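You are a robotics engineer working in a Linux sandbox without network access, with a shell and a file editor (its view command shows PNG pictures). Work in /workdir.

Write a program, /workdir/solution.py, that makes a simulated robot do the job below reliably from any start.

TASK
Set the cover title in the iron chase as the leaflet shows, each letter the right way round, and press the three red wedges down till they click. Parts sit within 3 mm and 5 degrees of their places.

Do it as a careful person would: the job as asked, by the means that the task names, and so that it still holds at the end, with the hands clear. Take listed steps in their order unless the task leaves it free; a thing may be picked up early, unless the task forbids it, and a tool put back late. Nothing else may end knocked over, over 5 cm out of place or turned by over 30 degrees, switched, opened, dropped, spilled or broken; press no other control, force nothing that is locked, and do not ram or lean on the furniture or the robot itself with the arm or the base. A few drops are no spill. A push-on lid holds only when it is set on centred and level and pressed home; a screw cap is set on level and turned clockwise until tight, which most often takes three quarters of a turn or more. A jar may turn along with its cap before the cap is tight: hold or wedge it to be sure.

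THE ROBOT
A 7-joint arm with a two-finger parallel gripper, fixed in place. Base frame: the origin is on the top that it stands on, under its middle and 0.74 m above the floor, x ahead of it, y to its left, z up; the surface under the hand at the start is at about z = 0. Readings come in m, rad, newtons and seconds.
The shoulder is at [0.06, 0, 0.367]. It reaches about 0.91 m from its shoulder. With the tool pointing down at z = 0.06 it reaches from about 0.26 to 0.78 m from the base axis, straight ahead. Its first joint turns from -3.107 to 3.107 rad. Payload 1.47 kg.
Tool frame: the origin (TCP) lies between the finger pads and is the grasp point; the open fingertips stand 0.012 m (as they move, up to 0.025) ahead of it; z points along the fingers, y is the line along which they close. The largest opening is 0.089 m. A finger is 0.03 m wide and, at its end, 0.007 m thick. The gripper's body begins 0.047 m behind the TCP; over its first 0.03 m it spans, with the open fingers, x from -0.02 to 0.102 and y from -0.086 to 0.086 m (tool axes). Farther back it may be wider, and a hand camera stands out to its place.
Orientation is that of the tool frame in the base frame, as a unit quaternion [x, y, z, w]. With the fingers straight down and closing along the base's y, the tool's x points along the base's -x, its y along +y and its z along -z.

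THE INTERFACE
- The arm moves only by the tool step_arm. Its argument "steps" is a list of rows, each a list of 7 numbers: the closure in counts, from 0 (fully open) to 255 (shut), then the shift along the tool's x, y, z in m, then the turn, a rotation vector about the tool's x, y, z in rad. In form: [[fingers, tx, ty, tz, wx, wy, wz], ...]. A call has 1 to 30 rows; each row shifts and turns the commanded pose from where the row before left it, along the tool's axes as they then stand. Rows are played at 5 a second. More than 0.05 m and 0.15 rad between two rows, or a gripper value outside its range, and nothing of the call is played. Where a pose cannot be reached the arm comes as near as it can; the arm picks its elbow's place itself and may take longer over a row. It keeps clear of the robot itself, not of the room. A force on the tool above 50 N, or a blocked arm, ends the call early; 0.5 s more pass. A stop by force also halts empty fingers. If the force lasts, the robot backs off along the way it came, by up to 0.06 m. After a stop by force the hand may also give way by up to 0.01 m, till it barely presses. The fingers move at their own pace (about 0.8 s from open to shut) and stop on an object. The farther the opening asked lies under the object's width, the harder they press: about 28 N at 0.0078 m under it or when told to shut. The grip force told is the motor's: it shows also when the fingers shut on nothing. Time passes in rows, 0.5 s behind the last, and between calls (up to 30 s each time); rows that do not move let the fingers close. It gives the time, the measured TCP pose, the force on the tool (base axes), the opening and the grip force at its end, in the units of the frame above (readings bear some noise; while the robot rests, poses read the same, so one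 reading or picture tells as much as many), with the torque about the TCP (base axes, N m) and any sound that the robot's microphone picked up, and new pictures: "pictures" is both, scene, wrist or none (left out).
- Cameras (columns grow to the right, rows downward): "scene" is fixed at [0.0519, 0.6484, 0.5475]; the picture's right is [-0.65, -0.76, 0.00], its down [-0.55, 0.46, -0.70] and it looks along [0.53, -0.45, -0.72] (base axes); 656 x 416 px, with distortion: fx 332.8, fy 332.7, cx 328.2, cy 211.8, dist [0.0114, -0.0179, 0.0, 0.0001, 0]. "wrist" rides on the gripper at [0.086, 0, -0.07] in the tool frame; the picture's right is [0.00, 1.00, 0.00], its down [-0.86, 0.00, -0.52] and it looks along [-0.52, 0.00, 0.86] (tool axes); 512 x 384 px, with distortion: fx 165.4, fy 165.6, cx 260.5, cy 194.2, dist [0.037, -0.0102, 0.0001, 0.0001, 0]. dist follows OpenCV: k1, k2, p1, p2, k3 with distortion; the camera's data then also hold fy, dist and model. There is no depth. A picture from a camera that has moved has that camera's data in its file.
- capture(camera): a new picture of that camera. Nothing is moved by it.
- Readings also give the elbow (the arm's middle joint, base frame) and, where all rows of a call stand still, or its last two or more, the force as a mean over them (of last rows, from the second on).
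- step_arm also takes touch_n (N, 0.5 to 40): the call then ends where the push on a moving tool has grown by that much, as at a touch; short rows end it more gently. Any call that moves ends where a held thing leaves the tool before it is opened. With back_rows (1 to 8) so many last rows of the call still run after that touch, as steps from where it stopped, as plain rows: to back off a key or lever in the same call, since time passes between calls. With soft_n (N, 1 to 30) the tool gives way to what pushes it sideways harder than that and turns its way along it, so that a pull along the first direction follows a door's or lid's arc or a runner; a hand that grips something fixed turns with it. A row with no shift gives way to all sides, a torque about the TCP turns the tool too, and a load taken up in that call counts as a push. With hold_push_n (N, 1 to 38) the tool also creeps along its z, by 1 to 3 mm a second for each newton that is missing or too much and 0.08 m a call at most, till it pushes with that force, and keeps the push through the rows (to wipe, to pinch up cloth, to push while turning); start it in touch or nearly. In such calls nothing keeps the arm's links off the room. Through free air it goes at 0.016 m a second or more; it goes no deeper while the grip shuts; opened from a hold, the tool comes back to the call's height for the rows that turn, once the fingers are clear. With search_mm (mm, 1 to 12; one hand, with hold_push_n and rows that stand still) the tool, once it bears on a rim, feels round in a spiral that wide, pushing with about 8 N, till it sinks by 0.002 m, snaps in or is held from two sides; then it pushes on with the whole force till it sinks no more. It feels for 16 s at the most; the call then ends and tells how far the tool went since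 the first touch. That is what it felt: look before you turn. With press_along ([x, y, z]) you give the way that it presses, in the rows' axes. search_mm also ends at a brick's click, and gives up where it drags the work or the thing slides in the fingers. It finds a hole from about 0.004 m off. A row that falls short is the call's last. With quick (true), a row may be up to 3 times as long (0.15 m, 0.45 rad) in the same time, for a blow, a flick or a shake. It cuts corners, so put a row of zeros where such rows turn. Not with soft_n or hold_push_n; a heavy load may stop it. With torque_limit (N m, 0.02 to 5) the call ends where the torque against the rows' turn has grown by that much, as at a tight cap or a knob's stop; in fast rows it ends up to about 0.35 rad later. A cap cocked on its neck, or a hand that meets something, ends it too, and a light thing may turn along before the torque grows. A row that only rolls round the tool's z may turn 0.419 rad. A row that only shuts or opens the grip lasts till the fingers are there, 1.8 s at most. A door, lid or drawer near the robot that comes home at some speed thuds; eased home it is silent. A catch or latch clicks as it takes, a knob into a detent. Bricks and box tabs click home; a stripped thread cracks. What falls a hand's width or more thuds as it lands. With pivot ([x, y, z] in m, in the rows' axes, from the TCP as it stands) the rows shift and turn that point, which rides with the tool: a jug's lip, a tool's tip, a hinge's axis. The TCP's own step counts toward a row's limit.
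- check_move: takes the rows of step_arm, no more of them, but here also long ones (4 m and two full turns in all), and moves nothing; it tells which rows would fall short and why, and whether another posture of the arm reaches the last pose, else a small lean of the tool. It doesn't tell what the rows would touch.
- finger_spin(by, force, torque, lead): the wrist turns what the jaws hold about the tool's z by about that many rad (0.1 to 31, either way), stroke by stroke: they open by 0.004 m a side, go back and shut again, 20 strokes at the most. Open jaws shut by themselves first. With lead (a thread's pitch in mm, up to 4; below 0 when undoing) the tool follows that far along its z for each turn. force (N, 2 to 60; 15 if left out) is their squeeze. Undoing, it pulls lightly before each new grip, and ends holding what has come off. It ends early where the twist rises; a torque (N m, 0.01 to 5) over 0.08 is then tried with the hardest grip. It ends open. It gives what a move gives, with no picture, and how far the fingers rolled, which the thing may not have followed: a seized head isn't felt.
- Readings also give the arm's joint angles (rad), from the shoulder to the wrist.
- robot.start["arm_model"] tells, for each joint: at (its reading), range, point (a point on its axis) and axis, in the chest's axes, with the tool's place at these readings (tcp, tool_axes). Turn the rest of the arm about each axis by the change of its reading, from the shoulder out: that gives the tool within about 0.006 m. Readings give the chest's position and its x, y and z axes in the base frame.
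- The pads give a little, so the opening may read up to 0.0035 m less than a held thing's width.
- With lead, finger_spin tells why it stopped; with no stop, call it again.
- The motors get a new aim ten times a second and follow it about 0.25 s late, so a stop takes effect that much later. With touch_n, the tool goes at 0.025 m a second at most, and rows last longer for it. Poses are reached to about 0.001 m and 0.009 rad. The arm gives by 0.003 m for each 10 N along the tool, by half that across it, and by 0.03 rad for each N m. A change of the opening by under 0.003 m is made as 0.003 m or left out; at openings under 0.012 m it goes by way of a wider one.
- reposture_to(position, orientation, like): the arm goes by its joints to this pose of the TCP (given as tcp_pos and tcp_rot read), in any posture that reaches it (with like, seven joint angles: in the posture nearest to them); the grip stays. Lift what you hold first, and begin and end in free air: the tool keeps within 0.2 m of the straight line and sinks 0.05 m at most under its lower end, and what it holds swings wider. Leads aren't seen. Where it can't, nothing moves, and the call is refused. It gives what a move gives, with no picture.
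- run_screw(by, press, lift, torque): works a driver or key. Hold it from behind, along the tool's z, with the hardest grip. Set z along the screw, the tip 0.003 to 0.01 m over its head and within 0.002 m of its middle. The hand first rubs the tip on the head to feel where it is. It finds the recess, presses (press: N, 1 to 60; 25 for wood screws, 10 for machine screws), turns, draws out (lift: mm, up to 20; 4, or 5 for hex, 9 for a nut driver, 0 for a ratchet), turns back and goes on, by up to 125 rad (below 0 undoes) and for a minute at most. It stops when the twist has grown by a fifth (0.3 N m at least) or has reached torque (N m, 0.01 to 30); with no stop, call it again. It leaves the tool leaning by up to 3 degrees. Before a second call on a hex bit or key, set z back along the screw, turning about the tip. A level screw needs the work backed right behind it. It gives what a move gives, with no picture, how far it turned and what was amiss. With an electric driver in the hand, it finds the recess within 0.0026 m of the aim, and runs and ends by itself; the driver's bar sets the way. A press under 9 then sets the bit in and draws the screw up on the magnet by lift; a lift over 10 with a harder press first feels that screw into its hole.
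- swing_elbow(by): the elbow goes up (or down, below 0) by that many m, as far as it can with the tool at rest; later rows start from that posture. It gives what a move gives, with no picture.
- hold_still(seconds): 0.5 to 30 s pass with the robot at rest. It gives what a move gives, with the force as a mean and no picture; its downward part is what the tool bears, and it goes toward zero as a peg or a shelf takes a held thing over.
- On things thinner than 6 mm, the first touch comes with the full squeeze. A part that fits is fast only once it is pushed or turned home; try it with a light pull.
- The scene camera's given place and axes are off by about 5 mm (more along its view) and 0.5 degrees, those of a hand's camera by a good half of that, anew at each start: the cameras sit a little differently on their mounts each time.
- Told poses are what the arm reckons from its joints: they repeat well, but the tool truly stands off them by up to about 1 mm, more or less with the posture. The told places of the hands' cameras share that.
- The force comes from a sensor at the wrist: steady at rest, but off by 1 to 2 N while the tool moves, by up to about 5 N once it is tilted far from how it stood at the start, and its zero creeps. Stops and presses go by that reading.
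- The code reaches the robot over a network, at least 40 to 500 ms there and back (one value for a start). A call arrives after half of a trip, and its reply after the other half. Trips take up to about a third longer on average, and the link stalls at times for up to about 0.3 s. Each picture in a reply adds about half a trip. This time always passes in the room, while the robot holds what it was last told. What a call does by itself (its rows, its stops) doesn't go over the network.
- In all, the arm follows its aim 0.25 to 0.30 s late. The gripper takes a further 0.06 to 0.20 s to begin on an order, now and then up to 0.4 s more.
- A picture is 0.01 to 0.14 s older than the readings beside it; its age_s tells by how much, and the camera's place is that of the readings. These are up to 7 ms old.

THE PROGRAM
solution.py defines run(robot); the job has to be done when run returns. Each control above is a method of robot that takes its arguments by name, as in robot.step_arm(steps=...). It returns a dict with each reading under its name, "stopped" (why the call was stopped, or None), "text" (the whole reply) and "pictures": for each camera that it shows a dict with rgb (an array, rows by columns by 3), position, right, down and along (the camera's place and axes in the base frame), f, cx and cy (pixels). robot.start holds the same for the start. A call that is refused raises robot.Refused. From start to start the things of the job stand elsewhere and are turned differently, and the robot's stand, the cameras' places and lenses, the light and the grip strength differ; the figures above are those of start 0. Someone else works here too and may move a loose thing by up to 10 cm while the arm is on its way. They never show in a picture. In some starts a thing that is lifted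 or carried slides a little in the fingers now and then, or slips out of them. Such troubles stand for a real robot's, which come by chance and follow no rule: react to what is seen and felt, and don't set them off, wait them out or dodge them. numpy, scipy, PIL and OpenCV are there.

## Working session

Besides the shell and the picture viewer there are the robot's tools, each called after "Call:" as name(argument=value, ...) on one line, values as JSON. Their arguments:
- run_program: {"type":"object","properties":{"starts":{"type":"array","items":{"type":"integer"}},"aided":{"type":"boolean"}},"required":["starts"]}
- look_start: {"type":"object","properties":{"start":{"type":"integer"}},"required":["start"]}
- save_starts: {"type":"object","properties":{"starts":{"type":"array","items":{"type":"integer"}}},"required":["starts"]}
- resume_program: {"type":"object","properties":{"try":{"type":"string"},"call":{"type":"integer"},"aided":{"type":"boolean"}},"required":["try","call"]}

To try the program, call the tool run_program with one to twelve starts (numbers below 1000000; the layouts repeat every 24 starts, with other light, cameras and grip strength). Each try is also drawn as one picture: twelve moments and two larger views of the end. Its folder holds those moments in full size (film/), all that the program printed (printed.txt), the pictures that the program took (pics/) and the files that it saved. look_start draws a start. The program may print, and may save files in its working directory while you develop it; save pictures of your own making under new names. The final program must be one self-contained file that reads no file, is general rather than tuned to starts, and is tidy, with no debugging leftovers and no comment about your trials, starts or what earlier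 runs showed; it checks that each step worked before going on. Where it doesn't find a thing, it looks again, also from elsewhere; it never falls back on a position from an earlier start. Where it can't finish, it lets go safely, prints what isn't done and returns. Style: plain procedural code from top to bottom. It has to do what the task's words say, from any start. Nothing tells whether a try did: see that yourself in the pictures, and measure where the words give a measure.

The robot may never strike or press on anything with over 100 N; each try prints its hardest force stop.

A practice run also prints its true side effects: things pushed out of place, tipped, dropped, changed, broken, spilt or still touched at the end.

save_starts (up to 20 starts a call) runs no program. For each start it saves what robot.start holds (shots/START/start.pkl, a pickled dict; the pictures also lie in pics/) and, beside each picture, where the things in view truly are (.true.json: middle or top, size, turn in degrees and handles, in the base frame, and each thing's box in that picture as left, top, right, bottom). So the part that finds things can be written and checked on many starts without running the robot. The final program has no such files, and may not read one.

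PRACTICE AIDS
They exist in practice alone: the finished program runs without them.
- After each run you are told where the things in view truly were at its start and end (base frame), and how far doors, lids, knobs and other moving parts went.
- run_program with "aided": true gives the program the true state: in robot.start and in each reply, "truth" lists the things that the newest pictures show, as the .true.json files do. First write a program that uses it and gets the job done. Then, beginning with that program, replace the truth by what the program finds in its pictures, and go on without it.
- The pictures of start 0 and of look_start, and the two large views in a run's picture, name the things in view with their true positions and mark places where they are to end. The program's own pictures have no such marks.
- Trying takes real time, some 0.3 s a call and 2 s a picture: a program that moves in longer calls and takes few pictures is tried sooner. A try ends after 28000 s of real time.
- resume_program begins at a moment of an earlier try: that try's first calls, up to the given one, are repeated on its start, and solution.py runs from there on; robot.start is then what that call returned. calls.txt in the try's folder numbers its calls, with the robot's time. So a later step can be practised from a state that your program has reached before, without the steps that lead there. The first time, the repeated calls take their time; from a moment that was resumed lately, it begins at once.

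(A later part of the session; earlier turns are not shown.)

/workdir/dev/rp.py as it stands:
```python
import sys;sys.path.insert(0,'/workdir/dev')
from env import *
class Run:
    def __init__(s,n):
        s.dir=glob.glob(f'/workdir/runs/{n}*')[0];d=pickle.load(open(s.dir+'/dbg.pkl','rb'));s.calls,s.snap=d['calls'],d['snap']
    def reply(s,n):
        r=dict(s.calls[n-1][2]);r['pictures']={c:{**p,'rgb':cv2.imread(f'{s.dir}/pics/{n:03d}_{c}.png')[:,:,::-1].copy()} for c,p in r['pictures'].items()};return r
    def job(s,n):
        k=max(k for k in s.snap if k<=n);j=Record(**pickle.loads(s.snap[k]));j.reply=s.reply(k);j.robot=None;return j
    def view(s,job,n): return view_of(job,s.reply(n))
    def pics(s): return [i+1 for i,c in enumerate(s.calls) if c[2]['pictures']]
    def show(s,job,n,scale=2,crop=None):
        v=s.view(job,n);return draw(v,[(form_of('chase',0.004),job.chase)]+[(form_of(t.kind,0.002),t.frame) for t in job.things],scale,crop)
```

View /workdir/tmp/a.png

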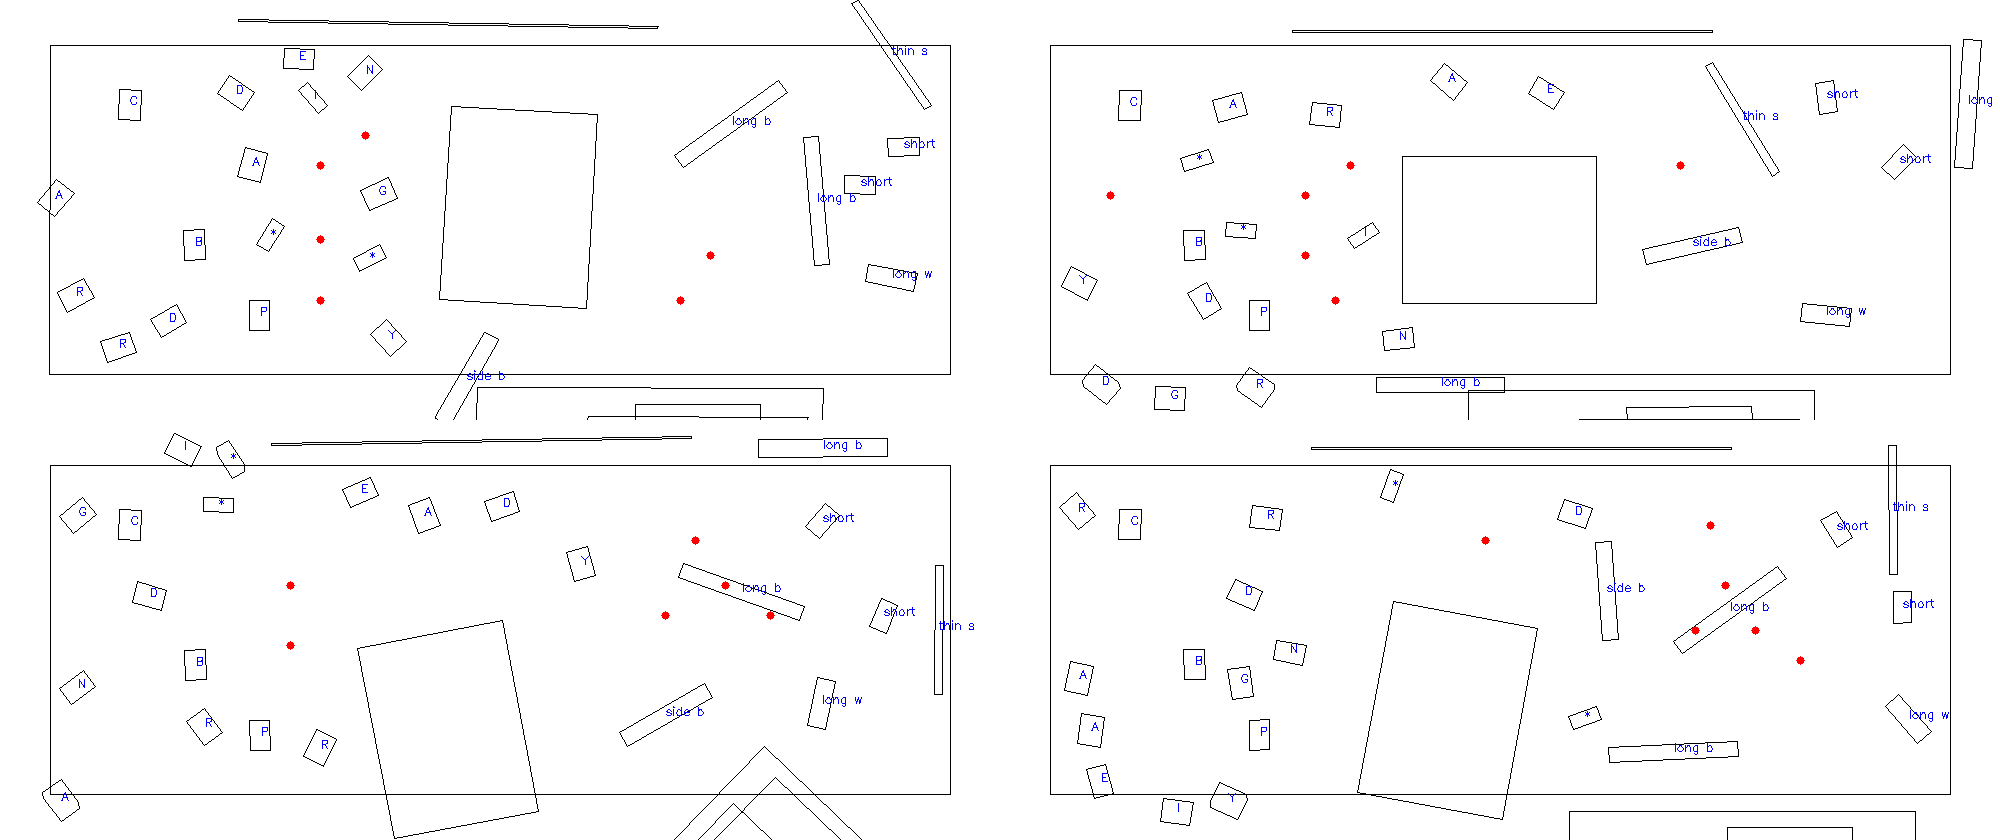

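```bash
cd /workdir && ls runs/012_start56/pics | grep png | tr '\n' ' '; head -14 runs/012_start56/calls.txt | cut -c1-150; python - <<'E'
import sys;sys.path.insert(0,'dev')
from rp import *
print(Run('012').pics())
E
```

```text
000_scene.png 000_wrist.png 002_wrist.png 004_wrist.png 005_wrist.png 006_wrist.png 008_wrist.png 009_wrist.png 010_wrist.png 012_wrist.png 014_wrist.png 017_wrist.png 019_wrist.png 022_wrist.png 025_wrist.png 026_wrist.png 029_wrist.png 033_wrist.png 035_wrist.png 042_wrist.png 055_wrist.png 058_wrist.png 067_wrist.png 069_wrist.png 078_wrist.png 080_wrist.png 089_wrist.png 091_wrist.png 099_wrist.png 101_wrist.png 110_wrist.png 111_wrist.png 117_wrist.png 118_wrist.png 124_wrist.png 125_wrist.png 131_wrist.png 132_wrist.png 138_wrist.png 139_wrist.png 145_wrist.png 146_wrist.png 152_wrist.png 153_wrist.png 1 3.2 s reposture_to
2 6.5 s step_arm
3 8.6 s step_arm
4 10.5 s step_arm
5 12.4 s step_arm
6 14.5 s step_arm
7 16.4 s step_arm
8 18.1 s step_arm
9 20.4 s step_arm
10 21.4 s swing_elbow
11 23.2 s step_arm
12 24.4 s swing_elbow
13 26.3 s step_arm
14 27.4 s swing_elbow
[2, 3, 4, 5, 6, 7, 8, 9, 11, 13, 15, 17, 19, 20, 22, 24, 26, 31, 41, 43, 50, 52, 59, 61, 68, 70, 77, 79, 86, 87, 92, 93, 98, 99, 104, 105, 110, 111, 116, 117, 122, 123]
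```

```bash
cd /workdir; wc -l src/*; cat src/00_head* src/10_geometry* src/20_arm*
```

```text
   88 src/00_head.py
   82 src/10_geometry.py
  265 src/20_arm.py
  122 src/25_shapes.py
  197 src/30_sight.py
  284 src/35_find.py
  172 src/40_look.py
  260 src/45_grips.py
  209 src/50_hand.py
  116 src/60_run.py
 1795 total
"""Set the cover title in the iron chase as the leaflet shows and lock it with the wedges."""
from functools import lru_cache
from itertools import product
from types import SimpleNamespace as Record

import cv2
import numpy as np
from scipy.linalg import block_diag
from scipy.sparse import csr_matrix
from scipy.spatial import ConvexHull
from scipy.spatial.transform import Rotation

MM = 0.001
UP = np.array([0.0, 0.0, 1.0])
FINGERS_DOWN = np.diag([1.0, -1.0, -1.0])

# The robot: first joint's axis, stand, gripper and hand camera.
SHOULDER = np.array([0.06, 0.0])
STAND = (((0.0, 0.048, 0.083), (0.278, 0.346, 0.036)),
         ((0.0, 0.0, 0.033), (0.22, 0.22, 0.066)),
         ((0.06, 0.0, 0.25), (0.125, 0.125, 0.30)))
WIDE = 0.089
FINGER_WIDTH, FINGER_THICKNESS = 0.030, 0.007
TIP_BY_OPENING = ((0, 0.008, 0.019, 0.037, 0.054, 0.072, 0.089),
                  (0.0241, 0.0247, 0.0249, 0.0243, 0.0218, 0.0181, 0.0118))
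CAMERA = np.array([0.086, 0.0, -0.07])
HAND_ROW = 305
WRIST_TURN = 2.6
CARRY_HEIGHT = 0.082

# The bench.
MAT = np.array([0.90, 0.329, 0.006])
LEAFLET = np.array([0.42, 0.30])
LEAFLET_SLOPE, LEAFLET_FOOT = np.radians(60), 0.18
WALLS = (((0.0, 0.56, 0.5), (2.0, 0.4, 1.2)), ((0.85, 0.0, 0.5), (0.4, 2.0, 1.2)))
CELL = 0.002

# The chase: its outside, the bed between its walls, and the ribs that guide the wedges.
CHASE = np.array([0.194, 0.147, 0.015])
BED = np.array([0.1637, 0.1171, 0.012])
CHASE_LEVEL, CHASE_MATCH = 0.0135, 0.45
RIB = np.array([0.0044, 0.0095])
RIBS = ((-0.071, -0.0538), (-0.0338, -0.0538), (0.0006, -0.0538), (0.0375, -0.0538), (0.0772, -0.0182), (0.0772, 0.0364))

# The parts, in mm. A letter block has its width and the outline of its mirrored face.
BARS = {"long bar": (128.6, 15, 18), "thin strip": (128.6, 8, 18), "side bar": (98, 16, 18)}
WEDGES = {"short wedge": (31.2, 18, 19.6), "long wedge": (49.2, 18, 19.6)}
WEDGE_SHOULDER, WEDGE_TAPER = 0.008, np.array([0.0027, 0.0031])
BLOCK_LENGTH, BLOCK_HEIGHT, RELIEF = 30, 23, 0.003
LETTERS = {
    "A": (23, "10,-12.5 2.4,12.5 -2.4,12.5 -10,-12.5 -5.6,-12.5 -3.6,-6.4 3.6,-6.4 5.6,-12.5|-2.4,-2.3 0,6 2.4,-2.3"),
    "B": (21, "9,-12.5 9,12.5 -2,12.5 -6,11 -8,6.5 -7,3 -4.5,0.6 -8,-2 -9,-6 -7,-10.7 -2,-12.5"
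              "|5,2.2 -2,2.2 -4,5.3 -2,8.4 5,8.4|5,-8.4 -2.6,-8.4 -4.8,-5 -2.6,-1.9 5,-1.9"),
    "C": (22, "-9.4,-6 -6.5,-10.6 -3.3,-12.3 0,-12.8 4.3,-11.7 7.8,-8.3 9.7,-3.3 9.7,3.3 7.8,8.3 4.3,11.7 0,12.8 "
              "-3.3,12.3 -6.5,10.6 -9.2,6.5 -5.3,4.8 -2.8,7.7 0,8.7 3,7.5 5,4 5.6,0 5,-4 3,-7.5 0,-8.7 -2.8,-7.7 -5.5,-4.4"),
    "D": (21, "9.2,-12.5 9.2,12.5 0.5,12.5 -3.6,11.6 -6.9,8.6 -8.8,3.4 -8.8,-3.4 -6.9,-8.6 -3.6,-11.6 0.5,-12.5"
              "|5,-8.4 1,-8.4 -2.2,-7 -4.1,-3.8 -4.6,0 -4.1,3.8 -2.2,7 1,8.4 5,8.4"),
    "E": (20, "8.5,-12.5 8.5,12.5 -7.8,12.5 -7.8,8.4 4.3,8.4 4.3,2.2 -6.8,2.2 -6.8,-1.9 4.3,-1.9 4.3,-8.4 "
              "-8.3,-8.4 -8.3,-12.5"),
    "G": (22, "-9.6,0.8 -9.6,-8 -4.8,-11.8 0,-12.8 4.3,-11.7 7.8,-8.3 9.7,-3.3 9.7,3.3 7.8,8.3 4.3,11.7 0,12.8 "
              "-3.3,12.3 -6.5,10.6 -8.8,6.8 -5,5 -2.8,7.7 0,8.7 3,7.5 5,4 5.6,0 5,-4 3,-7.5 0,-8.7 -3,-8.1 "
              "-5.6,-6 -5.6,-3.1 -0.8,-3.1 -0.8,0.8"),
    "I": (12, "2.1,-12.5 2.1,12.5 -2.1,12.5 -2.1,-12.5"),
    "N": (20, "-9,-12.5 -4.2,-12.5 4.9,5.5 4.9,-12.5 9,-12.5 9,12.5 4.2,12.5 -4.9,-5.5 -4.9,12.5 -9,12.5"),
    "P": (20, "8.6,-12.5 8.6,12.5 -2,12.5 -5.5,11.5 -7.8,9.2 -8.7,5 -7.8,0.6 -5.5,-2 -2,-3.2 4.4,-3.2 4.4,-12.5"
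              "|4.4,0.9 -1.8,0.9 -3.8,2.2 -4.5,4.7 -3.8,7.2 -1.8,8.4 4.4,8.4"),
    "R": (22, "9.4,-12.5 9.4,12.5 -2,12.5 -5.5,11.5 -7.8,9.2 -8.6,5.5 -7.8,2 -4.2,-1.7 -9.3,-12.5 -4.6,-12.5 "
              "0.4,-3.2 5.2,-3.2 5.2,-12.5|5.2,0.9 -1.5,0.9 -3.5,2.2 -4.2,4.8 -3.5,7.2 -1.5,8.4 5.2,8.4"),
    "Y": (22, "2.1,-12.5 2.1,-2 9.3,12.5 4.6,12.5 0,2.6 -4.6,12.5 -9.3,12.5 -2.1,-2 -2.1,-12.5"),
    "*": (14, "0,8.7 -1.8,7.2 -2.3,4.9 -5.2,5.5 -6.7,4.2 -6.3,2.2 -4.5,0 -6.3,-2.2 -6.7,-4.2 -5.2,-5.5 -2.3,-4.9 "
              "-1.8,-7.2 0,-8.7 1.8,-7.2 2.3,-4.9 5.2,-5.5 6.7,-4.2 6.3,-2.2 4.5,0 6.3,2.2 6.7,4.2 5.2,5.5 2.3,4.9 1.8,7.2"),
}
SAME_WHEN_TURNED = "IN*"
LEGIBLE = 0.65

# The leaflet's two lines as they stand in the chase, and all that lies on the bench.
LINES = ("NEDRAG", "*YRAID*")
SPARE = "BCP"
STOCK = [*"".join(LINES), *SPARE, *BARS, "long bar", *WEDGES, "short wedge"]

# Ranges of redness and of yellowness, as against the mat.
HUES = {"block": ((-0.2, 0.2), (-0.3, 0.5)), "long bar": ((0.05, 0.42), (-0.1, 0.6)),
        "thin strip": ((0.3, 1.2), (0.05, 1.0)), "side bar": ((-1.2, -0.25), (-0.5, 0.3)),
        "short wedge": ((0.45, 3.0), (-0.6, 0.1)), "long wedge": ((0.45, 3.0), (-0.6, 0.1))}


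class Trouble(Exception):
    """A step did not work out."""


# ---------------------------------------------------------------- geometry

def turn(vector):
    return cv2.Rodrigues(np.asarray(vector, float))[0]


def turn_vector(matrix):
    return Rotation.from_matrix(matrix).as_rotvec()


def pose(position=(0, 0, 0), axes=np.eye(3)):
    frame = np.eye(4)
    frame[:3, :3], frame[:3, 3] = axes, position
    return frame


def flat(x, y, z, yaw=0.0):
    return pose((x, y, z), turn((0, 0, yaw)))


def inverse(frame):
    return pose(-frame[:3, :3].T @ frame[:3, 3], frame[:3, :3].T)


def carry(frame, points):
    return np.asarray(points, float) @ frame[:3, :3].T + frame[:3, 3]


def shifted(frame, vector):
    return pose(frame[:3, 3] + vector, frame[:3, :3])


def wrap(angle):
    return (angle + np.pi) % (2 * np.pi) - np.pi


def yaw_of(vector):
    return np.arctan2(vector[1], vector[0])


def distance(a, b):
    return np.linalg.norm(a[:2, 3] - b[:2, 3])


def bearing(point):
    return yaw_of(point[:2] - SHOULDER)


def radius(point):
    return np.linalg.norm(point[:2] - SHOULDER)


def tool_axes(heading, lean=(0, 0, 0)):
    """Fingers down and the camera's side towards the heading, then leant over."""
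    return turn(lean) @ turn((0, 0, heading)) @ FINGERS_DOWN


def swing(source, target):
    """The shortest turn, as a vector, that brings one direction onto another."""
    axis = np.cross(source, target)
    sine = np.linalg.norm(axis)
    return axis * np.arctan2(sine, np.dot(source, target)) / max(sine, 1e-9)


def heading_and_lean(frame):
    lean = swing(-UP, frame[:3, 2])
    return yaw_of(turn(-lean) @ frame[:3, 0]), lean


def lattice(low, high, spacing):
    """Points on the faces of a box."""
    ticks = [np.linspace(a, b, int(np.ceil(abs(b - a) / spacing)) + 1) for a, b in zip(low, high)]
    points = np.stack(np.meshgrid(*ticks), -1).reshape(-1, 3)
    return points[(np.isclose(points, low) | np.isclose(points, high)).any(1)]


def gap_to_box(points, frame, size):
    """Signed distance of each point from a box."""
    over = np.abs(carry(inverse(frame), points)) - np.asarray(size) / 2
    return np.linalg.norm(np.maximum(over, 0), axis=-1) + np.minimum(over.max(-1), 0)


# ---------------------------------------------------------------- what the arm can reach

def tip_length(opening):
    return np.interp(opening, *TIP_BY_OPENING)


def forward(model, angles):
    """The tool's pose, the joints' axes and a point on each of them."""
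    axes, points, frame = [], [], pose(model.chest)
    for axis, point, change in zip(model.axis, model.point, angles - model.at):
        axes.append(frame[:3, :3] @ axis)
        points.append(carry(frame, point))
        spin = turn(axis * change)
        frame = frame @ pose(point - spin @ point, spin)
    return frame @ model.tool, np.array(axes), np.array(points)


def posture(model, goal, bend=3.13):
    """Joint angles that reach the pose with the elbow up and not bent farther than that, or None."""
    position = goal[:3, 3]
    out = np.clip(radius(position - 0.25 * goal[:3, 2]), 0.2, 0.7)
    angles = np.array([bearing(position), 2.2 * out - 0.5, 0, 3.6 - 3.3 * out, 0, 0.7,
                       wrap(bearing(position) - heading_and_lean(goal)[0])])
    ease = np.array([1, 1, 0.15, 1, 1, 1, 1])
    for _ in range(25):
        frame, axes, points = forward(model, angles)
        error = np.r_[position - frame[:3, 3], 0.3 * turn_vector(goal[:3, :3] @ frame[:3, :3].T)]
        if np.linalg.norm(error) < 0.5 * MM:
            roomy = 0.62 < angles[3] < bend and abs(angles[4]) < 1.9 and abs(angles[6]) < WRIST_TURN
            return angles if roomy else None
        jacobian = np.r_[np.cross(axes, frame[:3, 3] - points).T, 0.3 * axes.T] * ease
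        step = ease * (jacobian.T @ np.linalg.solve(jacobian @ jacobian.T + 1e-4 * np.eye(6), error))
        angles = np.clip(angles + step / max(1, np.abs(step).max() / 0.4), *model.limits)
    return None


def finger_boxes(opening):
    """One finger from its tip to its root, as boxes in the tool's frame."""
    tip, inner, side = tip_length(opening), opening / 2, FINGER_WIDTH / 2
    return (((-side, inner, tip - 0.014), (side, inner + FINGER_THICKNESS, tip)),
            ((-side, inner, tip - 0.034), (side, inner + 0.012, tip - 0.016)),
            ((-side, inner, tip - 0.05), (side, inner + 0.02, tip - 0.035)),
            ((-side, min(inner, 0.025), tip - 0.10), (side, inner + 0.042, tip - 0.055)))


@lru_cache(None)
def hand_points(opening):
    """Points on the fingertips and on the rest of the hand, in the tool's frame."""
    pieces = [lattice(*box, spacing) for box, spacing in zip(finger_boxes(opening), (0.003, 0.005, 0.01, 0.015))]
    finger, links = np.concatenate(pieces[:2]), np.concatenate(pieces[2:])
    body = np.r_[lattice((-0.022, -0.055, -0.085), (0.022, 0.055, -0.042), 0.015),
                 lattice((-0.038, -0.045, -0.15), (0.06, 0.045, -0.085), 0.025),
                 lattice((-0.042, -0.042, -0.28), (0.042, 0.042, -0.15), 0.03),
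                 lattice((0.06, -0.025, -0.11), (0.103, 0.025, -0.047), 0.012)]
    mirror = [1, -1, 1]
    return np.r_[finger, finger * mirror], np.r_[links, links * mirror, body]


def fixtures(job):
    """The robot's stand, the leaflet and the walls, as boxes."""
    sheet = job.leaflet @ pose(axes=turn((LEAFLET_SLOPE, 0, 0))) @ pose((0, LEAFLET[1] / 2, -0.03))
    return [(pose(middle), np.array(size)) for middle, size in STAND] + [(sheet, np.r_[LEAFLET, 0.06])] \
        + [(job.mat @ pose(middle), np.array(size)) for middle, size in WALLS]


def obstacles(job, left_out=None):
    """The mat, the chase and the parts that lie about, as boxes."""
    boxes = [(job.mat, MAT * (1, 1, 2))]
    if job.chase is not None:
        boxes += chase_walls(job) + [(shifted(job.chase, -BED[2] / 2 * UP), CHASE - BED[2] * UP)]
    return boxes + [box_of(thing) for thing in job.things if thing is not left_out and thing is not job.held]


def room_round(points, margins, boxes):
    """The least distance of the points from the table and the boxes, less their margins."""
    room = min(0.02, (points[:, 2] - margins).min())
    for frame, size in boxes:
        near = (np.abs(points - frame[:3, 3]) < np.abs(frame[:3, :3]) @ size / 2 + 0.025).all(1)
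        if near.any():
            room = min(room, (gap_to_box(points[near], frame, size) - margins[near]).min())
    return room


def clearance(job, tool, opening, boxes=(), load=()):
    """Room round the hand and its load: the hand's body needs more of it than the fingertips."""
    fingers, body = hand_points(round(opening, 3))
    points = carry(tool, np.r_[np.reshape(load, (-1, 3)), fingers, body])
    margins = np.r_[np.zeros(len(points) - len(body)), np.full(len(body), 0.004)]
    return min(room_round(points, margins, boxes), room_round(points, margins + 0.002, fixtures(job)))


def load_of(job):
    """Points on the part in the hand, in the tool's frame."""
    if job.held is None:
        return ()
    return carry(inverse(job.hold), lattice(-size_of(job.held.kind) / 2, size_of(job.held.kind) / 2, 0.005))


# ---------------------------------------------------------------- moving

def tool_pose(reply):
    return pose(reply["tcp_pos"], Rotation.from_quat(reply["tcp_rot"]).as_matrix())


def between(job, start, goal, step):
    """Poses from start to goal; the wrist goes the way round that its joint allows."""
    (first, lean0), (last, lean1) = heading_and_lean(start), heading_and_lean(goal)
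    a, b = start[:3, 3], goal[:3, 3]
    wrist = 0.5 * job.reply["joint angles"][6] if start is job.aim else 0.0
    first = bearing(a) - wrist - wrap(bearing(a) - first - wrist)
    last = bearing(b) - wrap(bearing(b) - last)
    if np.linalg.norm(b - a) < 0.06 and abs(wrap(last - first)) < 0.1:
        last = first + wrap(last - first)
    count = int(max(1, np.ceil(np.linalg.norm(b - a) / step),
                    np.ceil((abs(last - first) + np.linalg.norm(lean1 - lean0)) / 0.14)))
    return [pose(a + (b - a) * t, tool_axes(first + (last - first) * t, lean0 + (lean1 - lean0) * t))
            for t in np.arange(1, count + 1) / count]


def leg(goal, opening=None, step=0.045, rest=1):
    """A straight move, its longest row and the still rows behind it."""
    return Record(goal=goal, opening=opening, step=step, rest=rest)


def rows_for(job, legs):
    rows, poses, frame, opening = [], [], job.aim, job.opening
    for piece in legs:
        opening = opening if piece.opening is None else piece.opening
        for following in between(job, frame, piece.goal, piece.step) + [piece.goal] * piece.rest:
            change = inverse(frame) @ following
            closure = np.clip(255 * (1 - opening / WIDE), 0, 255)
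            rows.append([float(v) for v in (closure, *change[:3, 3], *turn_vector(change[:3, :3]))])
            poses.append((following, opening))
            frame = following
    return rows, poses


def take_reply(job, reply, aim):
    """Note a reply, and keep the commanded pose in step with the measured one."""
    job.reply, job.tool = reply, tool_pose(reply)
    job.clicks += "snap" in str(reply.get("heard")) or "click" in str(reply.get("heard"))
    if job.held is not None:
        job.held.frame = job.tool @ inverse(job.hold)
    error = job.tool[:3, 3] - aim[:3, 3]
    twist = turn_vector(job.tool[:3, :3] @ aim[:3, :3].T)
    if np.linalg.norm(reply["contact_force"]) > 4:
        job.aim = aim
    else:
        share = 1.0 if np.linalg.norm(error) > 1.5 * MM else 0.4
        lag = 1.0 if np.linalg.norm(twist) > 0.015 else 0.4
        job.aim = pose(aim[:3, 3] + share * error, turn(lag * twist) @ aim[:3, :3])


def move(job, legs, picture=False, touch=None):
    """Play the legs. With touch, stop at that force and tell whether it came to that."""
    rows, poses = rows_for(job, legs)
    guard = {} if touch is None else {"touch_n": touch}
    for begin in range(0, len(rows), 30):
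        end = min(begin + 30, len(rows))
        wanted = "wrist" if picture and end == len(rows) else "none"
        reply = job.robot.step_arm(steps=rows[begin:end], pictures=wanted, **guard)
        aim, job.opening = poses[end - 1]
        short = "out of reach" in reply["text"]
        take_reply(job, reply, tool_pose(reply) if reply["stopped"] or short else aim)
        if touch is not None and "force" in (reply["stopped"] or ""):
            return True
        if reply["stopped"] or short:
            raise Trouble(reply["stopped"] or "a pose is out of reach")
    return False


def set_fingers(job, opening):
    closure = float(np.clip(255 * (1 - opening / WIDE), 0, 255))
    reply = job.robot.step_arm(steps=[[closure, 0, 0, 0, 0, 0, 0]] * 2, pictures="none")
    job.opening = opening
    take_reply(job, reply, job.aim)


def route(job, goal, opening):
    """Legs through free air to the goal, round the robot's stand and clear of all else."""
    boxes, load = obstacles(job), load_of(job)
    ends = [job.aim, goal]
    least = min(0.006, *(clearance(job, frame, opening, boxes, load) - MM for frame in ends))
    for draw, lift in ((0, 0), (0.06, 0), (0, 0.04), (0.06, 0.05), (0, 0.10), (0.12, 0.10), (0.06, 0.16)):
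        stops = []
        for frame in ends:
            inward = carry(job.mat, [np.clip(carry(inverse(job.mat), frame[:3, 3])[0], -0.3, 0.3), 0, 0])
            inward[:2] += (inward[:2] - SHOULDER) * max(0, 0.33 / radius(inward) - 1)
            way = (inward - frame[:3, 3]) * [1, 1, 0]
            stops.append(shifted(frame, way * min(1, draw / max(np.linalg.norm(way), MM)) + lift * UP))
        middle = between(job, stops[0] if draw or lift else job.aim, stops[1], 0.036)
        nearest = min(0.30, *(radius(stop[:3, 3]) for stop in stops))
        path = [shifted(frame, np.r_[(frame[:2, 3] - SHOULDER) * max(0, nearest / radius(frame[:3, 3]) - 1), 0])
                for frame in middle]
        if draw or lift:
            path = between(job, job.aim, stops[0], 0.03) + path + between(job, stops[1], goal, 0.03)
        if all(clearance(job, frame, opening, boxes, load) > least for frame in path[:-1]):
            return [leg(frame, step=0.049, rest=0) for frame in path[:-1]] + [leg(goal, rest=1)]
    raise Trouble("there is no free way for the hand")


def travel(job, goal, opening=None, picture=False):
    """Go to a pose above the things on the bench."""
    raise_elbow(job)
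    legs = route(job, goal, max(job.reply["opening"], opening or 0))
    legs[0].opening = opening
    move(job, legs, picture)


def rise(job):
    """Straight up to where the hand and its load are over all things."""
    points = np.r_[np.reshape(load_of(job), (-1, 3)), hand_points(round(job.reply["opening"], 3))[0]]
    lack = 0.05 - carry(job.aim, points)[:, 2].min()
    if lack > MM:
        move(job, [leg(shifted(job.aim, lack * UP), step=0.008)])


def raise_elbow(job):
    """Bring the elbow back up if it has drifted to the side."""
    angles = posture(job.model, job.aim)
    if angles is not None and abs(job.reply["joint angles"][2] - angles[2]) > 0.3:
        try:
            take_reply(job, job.robot.swing_elbow(by=0.3), job.aim)
        except job.robot.Refused:
            pass


def viewpoint(job, target, height, ahead, heading=None, firm=0.02):
    """A free pose whose camera is that high, with the target that far ahead of the fingers."""
    if heading is None:
        heading = heading_and_lean(job.aim)[0]
    outward = np.r_[(target[:2] - SHOULDER) / radius(target), 0]
    options = product(np.linspace(-np.pi, np.pi, 17)[1:], (0, 0.25, -0.25, -0.5), (0, -0.03, 0.03, -0.06, -0.1),
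                      (0, 0.04, 0.08))
    for swerve, lean, slide, extra in sorted(options, key=lambda o: firm * abs(o[0]) + 0.15 * abs(o[1])
                                            + abs(o[2]) + 1.1 * o[3]):
        axes = tool_axes(heading + swerve, lean * np.cross(outward, UP))
        depth = (height + extra - target[2] + (axes @ ((ahead + slide, 0, 0) - CAMERA))[2]) / -axes[2, 2]
        tool = pose(target - axes @ (ahead + slide, 0, depth), axes)
        lowest = carry(tool, np.concatenate(hand_points(WIDE)))[:, 2].min()
        if ahead + slide < 0.115 and lowest > 0.045 and clearance(job, tool, WIDE, obstacles(job)) > 0.01 \
                and posture(job.model, tool, bend=2.9) is not None:
            return tool
    raise Trouble("no place to look from")


def unfold(job):
    """Leave the posture of the start for one with the elbow up, high over the mat."""
    spot = job.mat[:3, 3] + (0, 0, 0.28)
    spot[:2] += (spot[:2] - SHOULDER) * (np.clip(radius(spot), 0.36, 0.42) / radius(spot) - 1)
    start, wrist = np.array(job.reply["joint angles"]), job.reply["joint angles"][6]
    goal = pose(spot, tool_axes(bearing(spot) - np.clip(wrist, -1.5, 1.5)))
    angles = posture(job.model, goal)
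    swept = [forward(job.model, start + (angles - start) * t)[0] for t in np.linspace(0.1, 1, 10)]
    if min(clearance(job, frame, WIDE) for frame in swept) > 0.015:
        try:
            quaternion = Rotation.from_matrix(goal[:3, :3]).as_quat()
            reply = job.robot.reposture_to(position=spot.tolist(), orientation=quaternion.tolist(), like=angles.tolist())
            take_reply(job, reply, goal)
            return
        except job.robot.Refused:
            pass
    travel(job, goal, WIDE)
```

```bash
cd /workdir; cat src/45_grips*
```

```text
# ---------------------------------------------------------------- the places in the chase

def slot_for(kind, place, aside, across, depth, slide=0.0, pushes=(), yaw=0.0):
    """Where a part belongs, how far aside it is set down, how it is held for that and which ways it is pushed."""
    place = flat(*place, CHASE[2] / 2 - BED[2] + size_of(kind)[2] / 2, yaw)
    return Record(kind=kind, place=place, entry=shifted(place, MM * np.r_[aside, 0]), across=across, depth=depth * MM,
                  slide=slide * MM, pushes=[np.array(way, float) for way in pushes], tries=0, clicked=False)


def lay_out():
    """The slots in the leaflet's order. Parts go in with room for the fingers and are then pushed home."""
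    left, top = -BED[0] / 2, BED[1] / 2
    leftwards, upwards = (-1, 0, 0), (0, 1, 0)
    slots, y = [], top
    for bar, line in zip(("long bar", "thin strip"), LINES):
        length, width, _ = size_of(bar)
        slots.append(slot_for(bar, (left + length / 2, y - width / 2), (2, -17), 1, 11, pushes=[upwards]))
        x, y = left, y - width - BLOCK_LENGTH * MM
        for letter in line:
            width, length, _ = size_of(letter)
            slots.append(slot_for(letter, (x + width / 2, y + length / 2), (10.5, -2.5), 0, 15, -1.5, [leftwards]))
            x += width
    length, width, _ = size_of("long bar")
    slots.append(slot_for("long bar", (left + length / 2, y - width / 2), (30, -6), 1, 12, 51.5, [leftwards, upwards]))
    x, y = left + length, y - width
    length, width, _ = size_of("side bar")
    slots.append(slot_for("side bar", (x + width / 2, top - length / 2), (5, -17), 1, 6.5, -50, [upwards, leftwards],
                          np.pi / 2))
    for first, second in (RIBS[:2], RIBS[2:4]):
        slots.append(slot_for("short wedge", ((first[0] + second[0]) / 2, (y - top) / 2), (0, -0.5), 0, 7.5, -8.5))
    slots.append(slot_for("long wedge", ((x + width - left) / 2, (RIBS[4][1] + RIBS[5][1]) / 2), (0.5, 0), 0, 7.5, -8.5,
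                          yaw=np.pi / 2))
    return slots


def miss_of(job, thing, slot):
    """How far a part is off the slot: along the chase's axes, and by what angle."""
    frame = inverse(job.chase) @ thing.frame
    angle = min(np.linalg.norm(turn_vector(frame[:3, :3] @ same @ slot.place[:3, :3].T)) for same in likenesses(thing.kind))
    return frame[:3, 3] - slot.place[:3, 3], angle


def part_in(job, slot):
    """The part that stands in the slot or on the way that it is pushed along, or None."""
    aside = slot.entry[:3, 3] - slot.place[:3, 3]
    for thing in job.things:
        if thing.kind == slot.kind and thing is not job.held:
            miss, angle = miss_of(job, thing, slot)
            if (np.abs(miss - aside / 2) < np.abs(aside) / 2 + 0.004).all() and angle < 0.25:
                return thing
    return None


def push_due(job, thing, slot):
    """The way in which a part in its slot still has to be pushed, or None."""
    miss, angle = miss_of(job, thing, slot)
    for way in slot.pushes:
        if -miss @ way > 0.002:
            return way
    return slot.pushes[-1] if slot.pushes and angle > 0.07 else None


# ---------------------------------------------------------------- choosing grips

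def way_in(job, thing, hold):
    """How the open hand gets to that grip on the part, and back with it; None if it can't."""
    size = size_of(thing.kind)
    tool, width = thing.frame @ hold, np.abs(hold[:3, 1]) @ size
    if clearance(job, tool, width, obstacles(job, thing)) < 1.5 * MM or posture(job.model, tool) is None:
        return None
    boxes, load = obstacles(job), carry(inverse(hold), lattice(-size / 2, size / 2, 0.01))
    height = max(CARRY_HEIGHT, carry(thing.frame, hull_of(thing.kind))[:, 2].max() + 0.052)
    outward = turn((0, 0, bearing(tool[:3, 3])))[:, 0]
    for spare, out, draw in product((0.014, 0.008), (UP - tool[:3, 1] * tool[2, 1], -tool[:3, 2]), (0, 0.04, 0.08)):
        path = [shifted(tool, back * out) for back in (0, 0.01, 0.02, 0.03)]
        path.append(shifted(path[-1], draw * outward))
        path.append(shifted(path[-1], max(0, height - path[-1][2, 3]) * UP))
        if all(clearance(job, frame, width + spare, boxes) > 2 * MM for frame in path) \
                and clearance(job, path[-1], width, (), load) > 0.005 and posture(job.model, path[-1]) is not None:
            return Record(hold=hold, width=width, opening=width + spare, tool=tool, hover=path[-1],
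                          back=[leg(path[3], step=0.006, rest=0), leg(path[4], step=0.01, rest=0), leg(path[5], step=0.015)])
    return None


def hover_over(tool):
    return shifted(tool, max(0.03, CARRY_HEIGHT - tool[2, 3]) * UP)


def setting_grip(job, thing, slot):
    """A grip with which the part can go straight into the slot, or None."""
    size, options = size_of(thing.kind), []
    for less, same, sign in product((0, 0.003), likenesses(thing.kind), (1, -1)):
        if (thing.frame[:3, :3] @ same)[2, 2] < 0.85 or less > slot.depth / 3:
            continue
        closing = sign * np.eye(3)[slot.across]
        seat = pose(slot.slide * np.eye(3)[1 - slot.across] + (size[2] / 2 - slot.depth + less + tip_length(size[slot.across])) * UP,
                    np.c_[np.cross(UP, closing), closing, -UP])
        goal = job.chase @ slot.entry @ seat
        ends = [posture(job.model, frame) for frame in (thing.frame @ pose(axes=same) @ seat, goal, hover_over(goal))]
        if all(angles is not None for angles in ends) and clearance(job, goal, size[slot.across]) > 2 * MM:
            options.append((less, max(abs(angles[6]) for angles in ends), same, seat))
    for _, _, same, seat in sorted(options, key=lambda option: option[:2]):
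        grip = way_in(job, thing, pose(axes=same) @ seat)
        if grip:
            grip.same = same
            return grip
    return None


def turns_left(kind, up):
    """How often a part that has this direction up must be turned over in the hand to be upright."""
    if max((same @ up)[2] for same in likenesses(kind)) > 0.9:
        return 0
    across = np.abs(np.cross(up, UP))
    return 1 if across.max() > 0.5 and across @ size_of(kind) < 0.06 else 2


def pad_points(kind, across):
    """Points on the faces of a part that the pads press on, and the area that each stands for."""
    low, high = -size_of(kind) / 2, size_of(kind) / 2
    if across != 2 and kind in LETTERS:
        high[2] -= RELIEF
    if across != 2 and kind in WEDGES:
        low[2] = high[2] - WEDGE_SHOULDER
    ticks = [[0.0] if axis == across else np.arange(low[axis] + MM, high[axis], 2 * MM) for axis in range(3)]
    return np.array(list(product(*ticks))), (2 * MM) ** 2


def squared(hold):
    """A grip as it is once the pads have centred the part and squared it up."""
    closing = np.round(hold[:3, 1])
    hold = pose(axes=turn(swing(hold[:3, 1], closing))) @ hold
    return shifted(hold, -closing * (closing @ hold[:3, 3]))


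def holds_with(thing, across, tool, axes, laid):
    """The grips with those tool axes that stay off the ground, now and when the part is laid down, and their costs.

    The part has the axes once it is gripped, and is then turned by laid."""
    width, corners = size_of(thing.kind)[across], hull_of(thing.kind) @ thing.frame[:3, :3].T
    along = np.cross(tool[:, 1], UP) / np.linalg.norm(np.cross(tool[:, 1], UP))
    rising = np.cross(along, tool[:, 1])
    tips = corners_of((FINGER_WIDTH, width + 2 * FINGER_THICKNESS + 0.01, 1e-6)) @ tool.T
    body = (hand_points(0.03)[1] - tip_length(width) * UP) @ tool.T
    spare = height_of(thing.kind, laid @ axes) + min((tips @ laid[2]).min(), (body @ laid[2]).min() - 0.004)
    pads, cell = pad_points(thing.kind, across)
    for gap, slide in product((0.003, 0.006, 0.0095), np.linspace(-1, 1, 17) * ((corners @ along).max() + 0.008)):
        lift = max(corners[:, 2].min() + gap, corners[:, 2].max() - 0.024) - tips[:, 2].min()
        tip = slide * along + lift / rising[2] * rising
        low = spare + tip @ laid[2]
        x, _, z = ((pads @ axes.T - tip) @ tool).T
        area = cell * ((np.abs(x) < FINGER_WIDTH / 2) & (z < 0) & (z > -0.03)).sum()
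        if low > 0.002 and area > 25 * MM ** 2:
            hold = pose(axes=thing.frame[:3, :3].T) @ pose(tip - tip_length(width) * tool[:, 2], tool)
            yield hold, 1e-4 / area + 8 * abs(slide) + 0.001 / min(gap, low)


def turning_grips(thing):
    """Grips on a part, each with the way up in which it can put the part down again; the best first."""
    kind, grips = thing.kind, []
    now = up_of(kind, thing.frame[:3, :3])
    for across, sign, lean, roll, up in product(range(3), (1, -1), np.radians(np.arange(-60, 61, 15)),
                                                (0, 0.33, -0.33), ups_of(kind)):
        if size_of(kind)[across] > 0.06 or max(abs(now[across]), abs(up[across])) > 0.1 or now @ up < (0.9 if roll else -0.5) \
                or turns_left(kind, up) > turns_left(kind, now):
            continue
        axes = turn(roll * np.cross(thing.frame[:3, across], UP)) @ thing.frame[:3, :3]
        closing = sign * axes[:, across]
        fingers = turn(lean * closing) @ turn(swing(closing * (1, 1, 0), closing)) @ -UP
        laid = turn(swing(axes @ up, UP))
        slant = np.arccos(np.clip(-laid[2] @ fingers, -1, 1))
        if slant < 1.1:
            grips += [Record(left=turns_left(kind, up), cost=cost + 0.3 * (abs(lean) + slant) + 2 * abs(roll), hold=hold,
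                             axes=laid @ axes, family=(across, sign, lean, roll, *up))
                      for hold, cost in holds_with(thing, across, np.c_[np.cross(closing, fingers), closing, fingers], axes, laid)]
    return sorted(grips, key=lambda grip: (grip.left, grip.cost))


def free_spots(job, thing):
    """Roomy spots on the mat where the arm is at its ease, the best first."""
    points = carry(job.mat, list(product(np.arange(-0.39, 0.4, 0.015), np.arange(-0.12, 0.11, 0.015), [0.015])))
    boxes = [box_of(other) for other in others_than(job, thing)] + [(job.chase, CHASE)]
    room = np.min([gap_to_box(points, frame, size) for frame, size in boxes], axis=0)
    worth = np.minimum(room, 0.045 + size_of(thing.kind).max() / 2) \
        - 0.2 * np.abs(np.linalg.norm(points[:, :2] - SHOULDER, axis=1) - 0.47) \
        - 0.1 * np.abs(carry(inverse(job.mat), points)[:, 1] + 0.02) \
        - 0.05 * np.linalg.norm(points - thing.frame[:3, 3], axis=1)
    spots = []
    for point in points[np.argsort(-worth)]:
        if len(spots) < 6 and all(np.linalg.norm(point - spot) > 0.05 for spot in spots):
            spots.append(point)
    return spots


def can_go_on(job, thing, slot):
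    """Whether the part, lying so, can be set in the slot or be turned nearer to upright."""
    left = turns_left(thing.kind, up_of(thing.kind, thing.frame[:3, :3]))
    if left == 0:
        return setting_grip(job, thing, slot) is not None
    onward = {grip.family: grip for grip in turning_grips(thing)[::-1] if grip.left < left}
    return any(way_in(job, thing, grip.hold) for grip in onward.values())


def putting_place(job, thing, hold, axes, slot):
    """Where on the mat the part, held so, can be put down with those axes or turned from them; None if nowhere."""
    size = size_of(thing.kind)
    heading = heading_and_lean(pose(axes=axes) @ hold)[0] - bearing(thing.frame[:3, 3])
    swerves = sorted(np.arange(0, 2 * np.pi, np.pi / 6), key=lambda swerve: abs(wrap(swerve)) + abs(wrap(heading + swerve)))
    for spot, swerve in product(free_spots(job, thing), swerves):
        turned = turn((0, 0, swerve + bearing(spot) - bearing(thing.frame[:3, 3]))) @ axes
        put = Record(kind=thing.kind, frame=pose((*spot[:2], MAT[2] + height_of(thing.kind, turned)), turned))
        then = Record(**{**vars(job), "things": others_than(job, thing) + [put], "held": None})
        outline = carry(put.frame, lattice(-size / 2, size / 2, 0.008))
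        if within(job.mat, MAT - 0.02, outline).all() and not within(job.chase, CHASE, outline).any() \
                and room_round(outline + 0.008 * UP, np.zeros(len(outline)), obstacles(then, put)[1:]) > 0.0135:
            grip = way_in(then, put, hold)
            if grip and (slot is None or can_go_on(then, put, slot)):
                return grip
    return None


def staging_grip(job, thing, slot):
    """A grip with which the part can be put down at a handier place, upright if it can be, or None."""
    tried = set()
    for option in turning_grips(thing):
        grip = option.family not in tried and way_in(job, thing, option.hold)
        if grip:
            tried.add(option.family)
            grip.put = putting_place(job, thing, squared(option.hold), option.axes, slot)
            if grip.put:
                return grip
    return None


def push_poses(job, thing, slot, way):
    """The opening, and the tool's poses from and to which a finger's back pushes the part home."""
    ahead, size = job.chase[:3, :3] @ way, size_of(thing.kind)
    rear = (carry(thing.frame, hull_of(thing.kind)) @ ahead).min()
    home = (carry(job.chase @ slot.place, hull_of(thing.kind)) @ ahead).min() + 0.6 * MM
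    options = []
    for opening, height, gap, aside, sign in product((0, 0.05), (0.0075, 0.0138), (0.003, 0.0015),
                                                     (0, 0.004, -0.004, 0.008, -0.008), (1, -1)):
        axes = np.c_[np.cross(UP, sign * ahead), sign * ahead, -UP]
        middle = thing.frame[:3, 3] + aside * np.cross(UP, ahead)
        middle[2] = floor_height(job) + height + tip_length(opening)
        start, end = (pose(middle + (face - opening / 2 - FINGER_THICKNESS - middle @ ahead) * ahead, axes)
                      for face in (rear - gap, home))
        wrist = abs(wrap(bearing(middle) - yaw_of(axes[:, 0])))
        if wrist < WRIST_TURN:
            room = min(clearance(job, start, opening, obstacles(job, thing)), gap,
                       clearance(job, end, opening, obstacles(job, thing)), 0.003)
            cost = -room + 0.016 * opening + 0.4 * height + 0.03 * abs(aside) \
                + 2e-4 * abs(wrap(yaw_of(axes[:, 0]) - yaw_of(job.aim[:3, 0])))
            options.append((cost, room, opening, start, end))
    for _, room, opening, start, end in sorted(options, key=lambda option: option[0]):
        if room > 0.5 * MM and posture(job.model, start) is not None:
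            return opening, start, end
    raise Trouble(f"there is no room to push {name_of(thing.kind)}")
```

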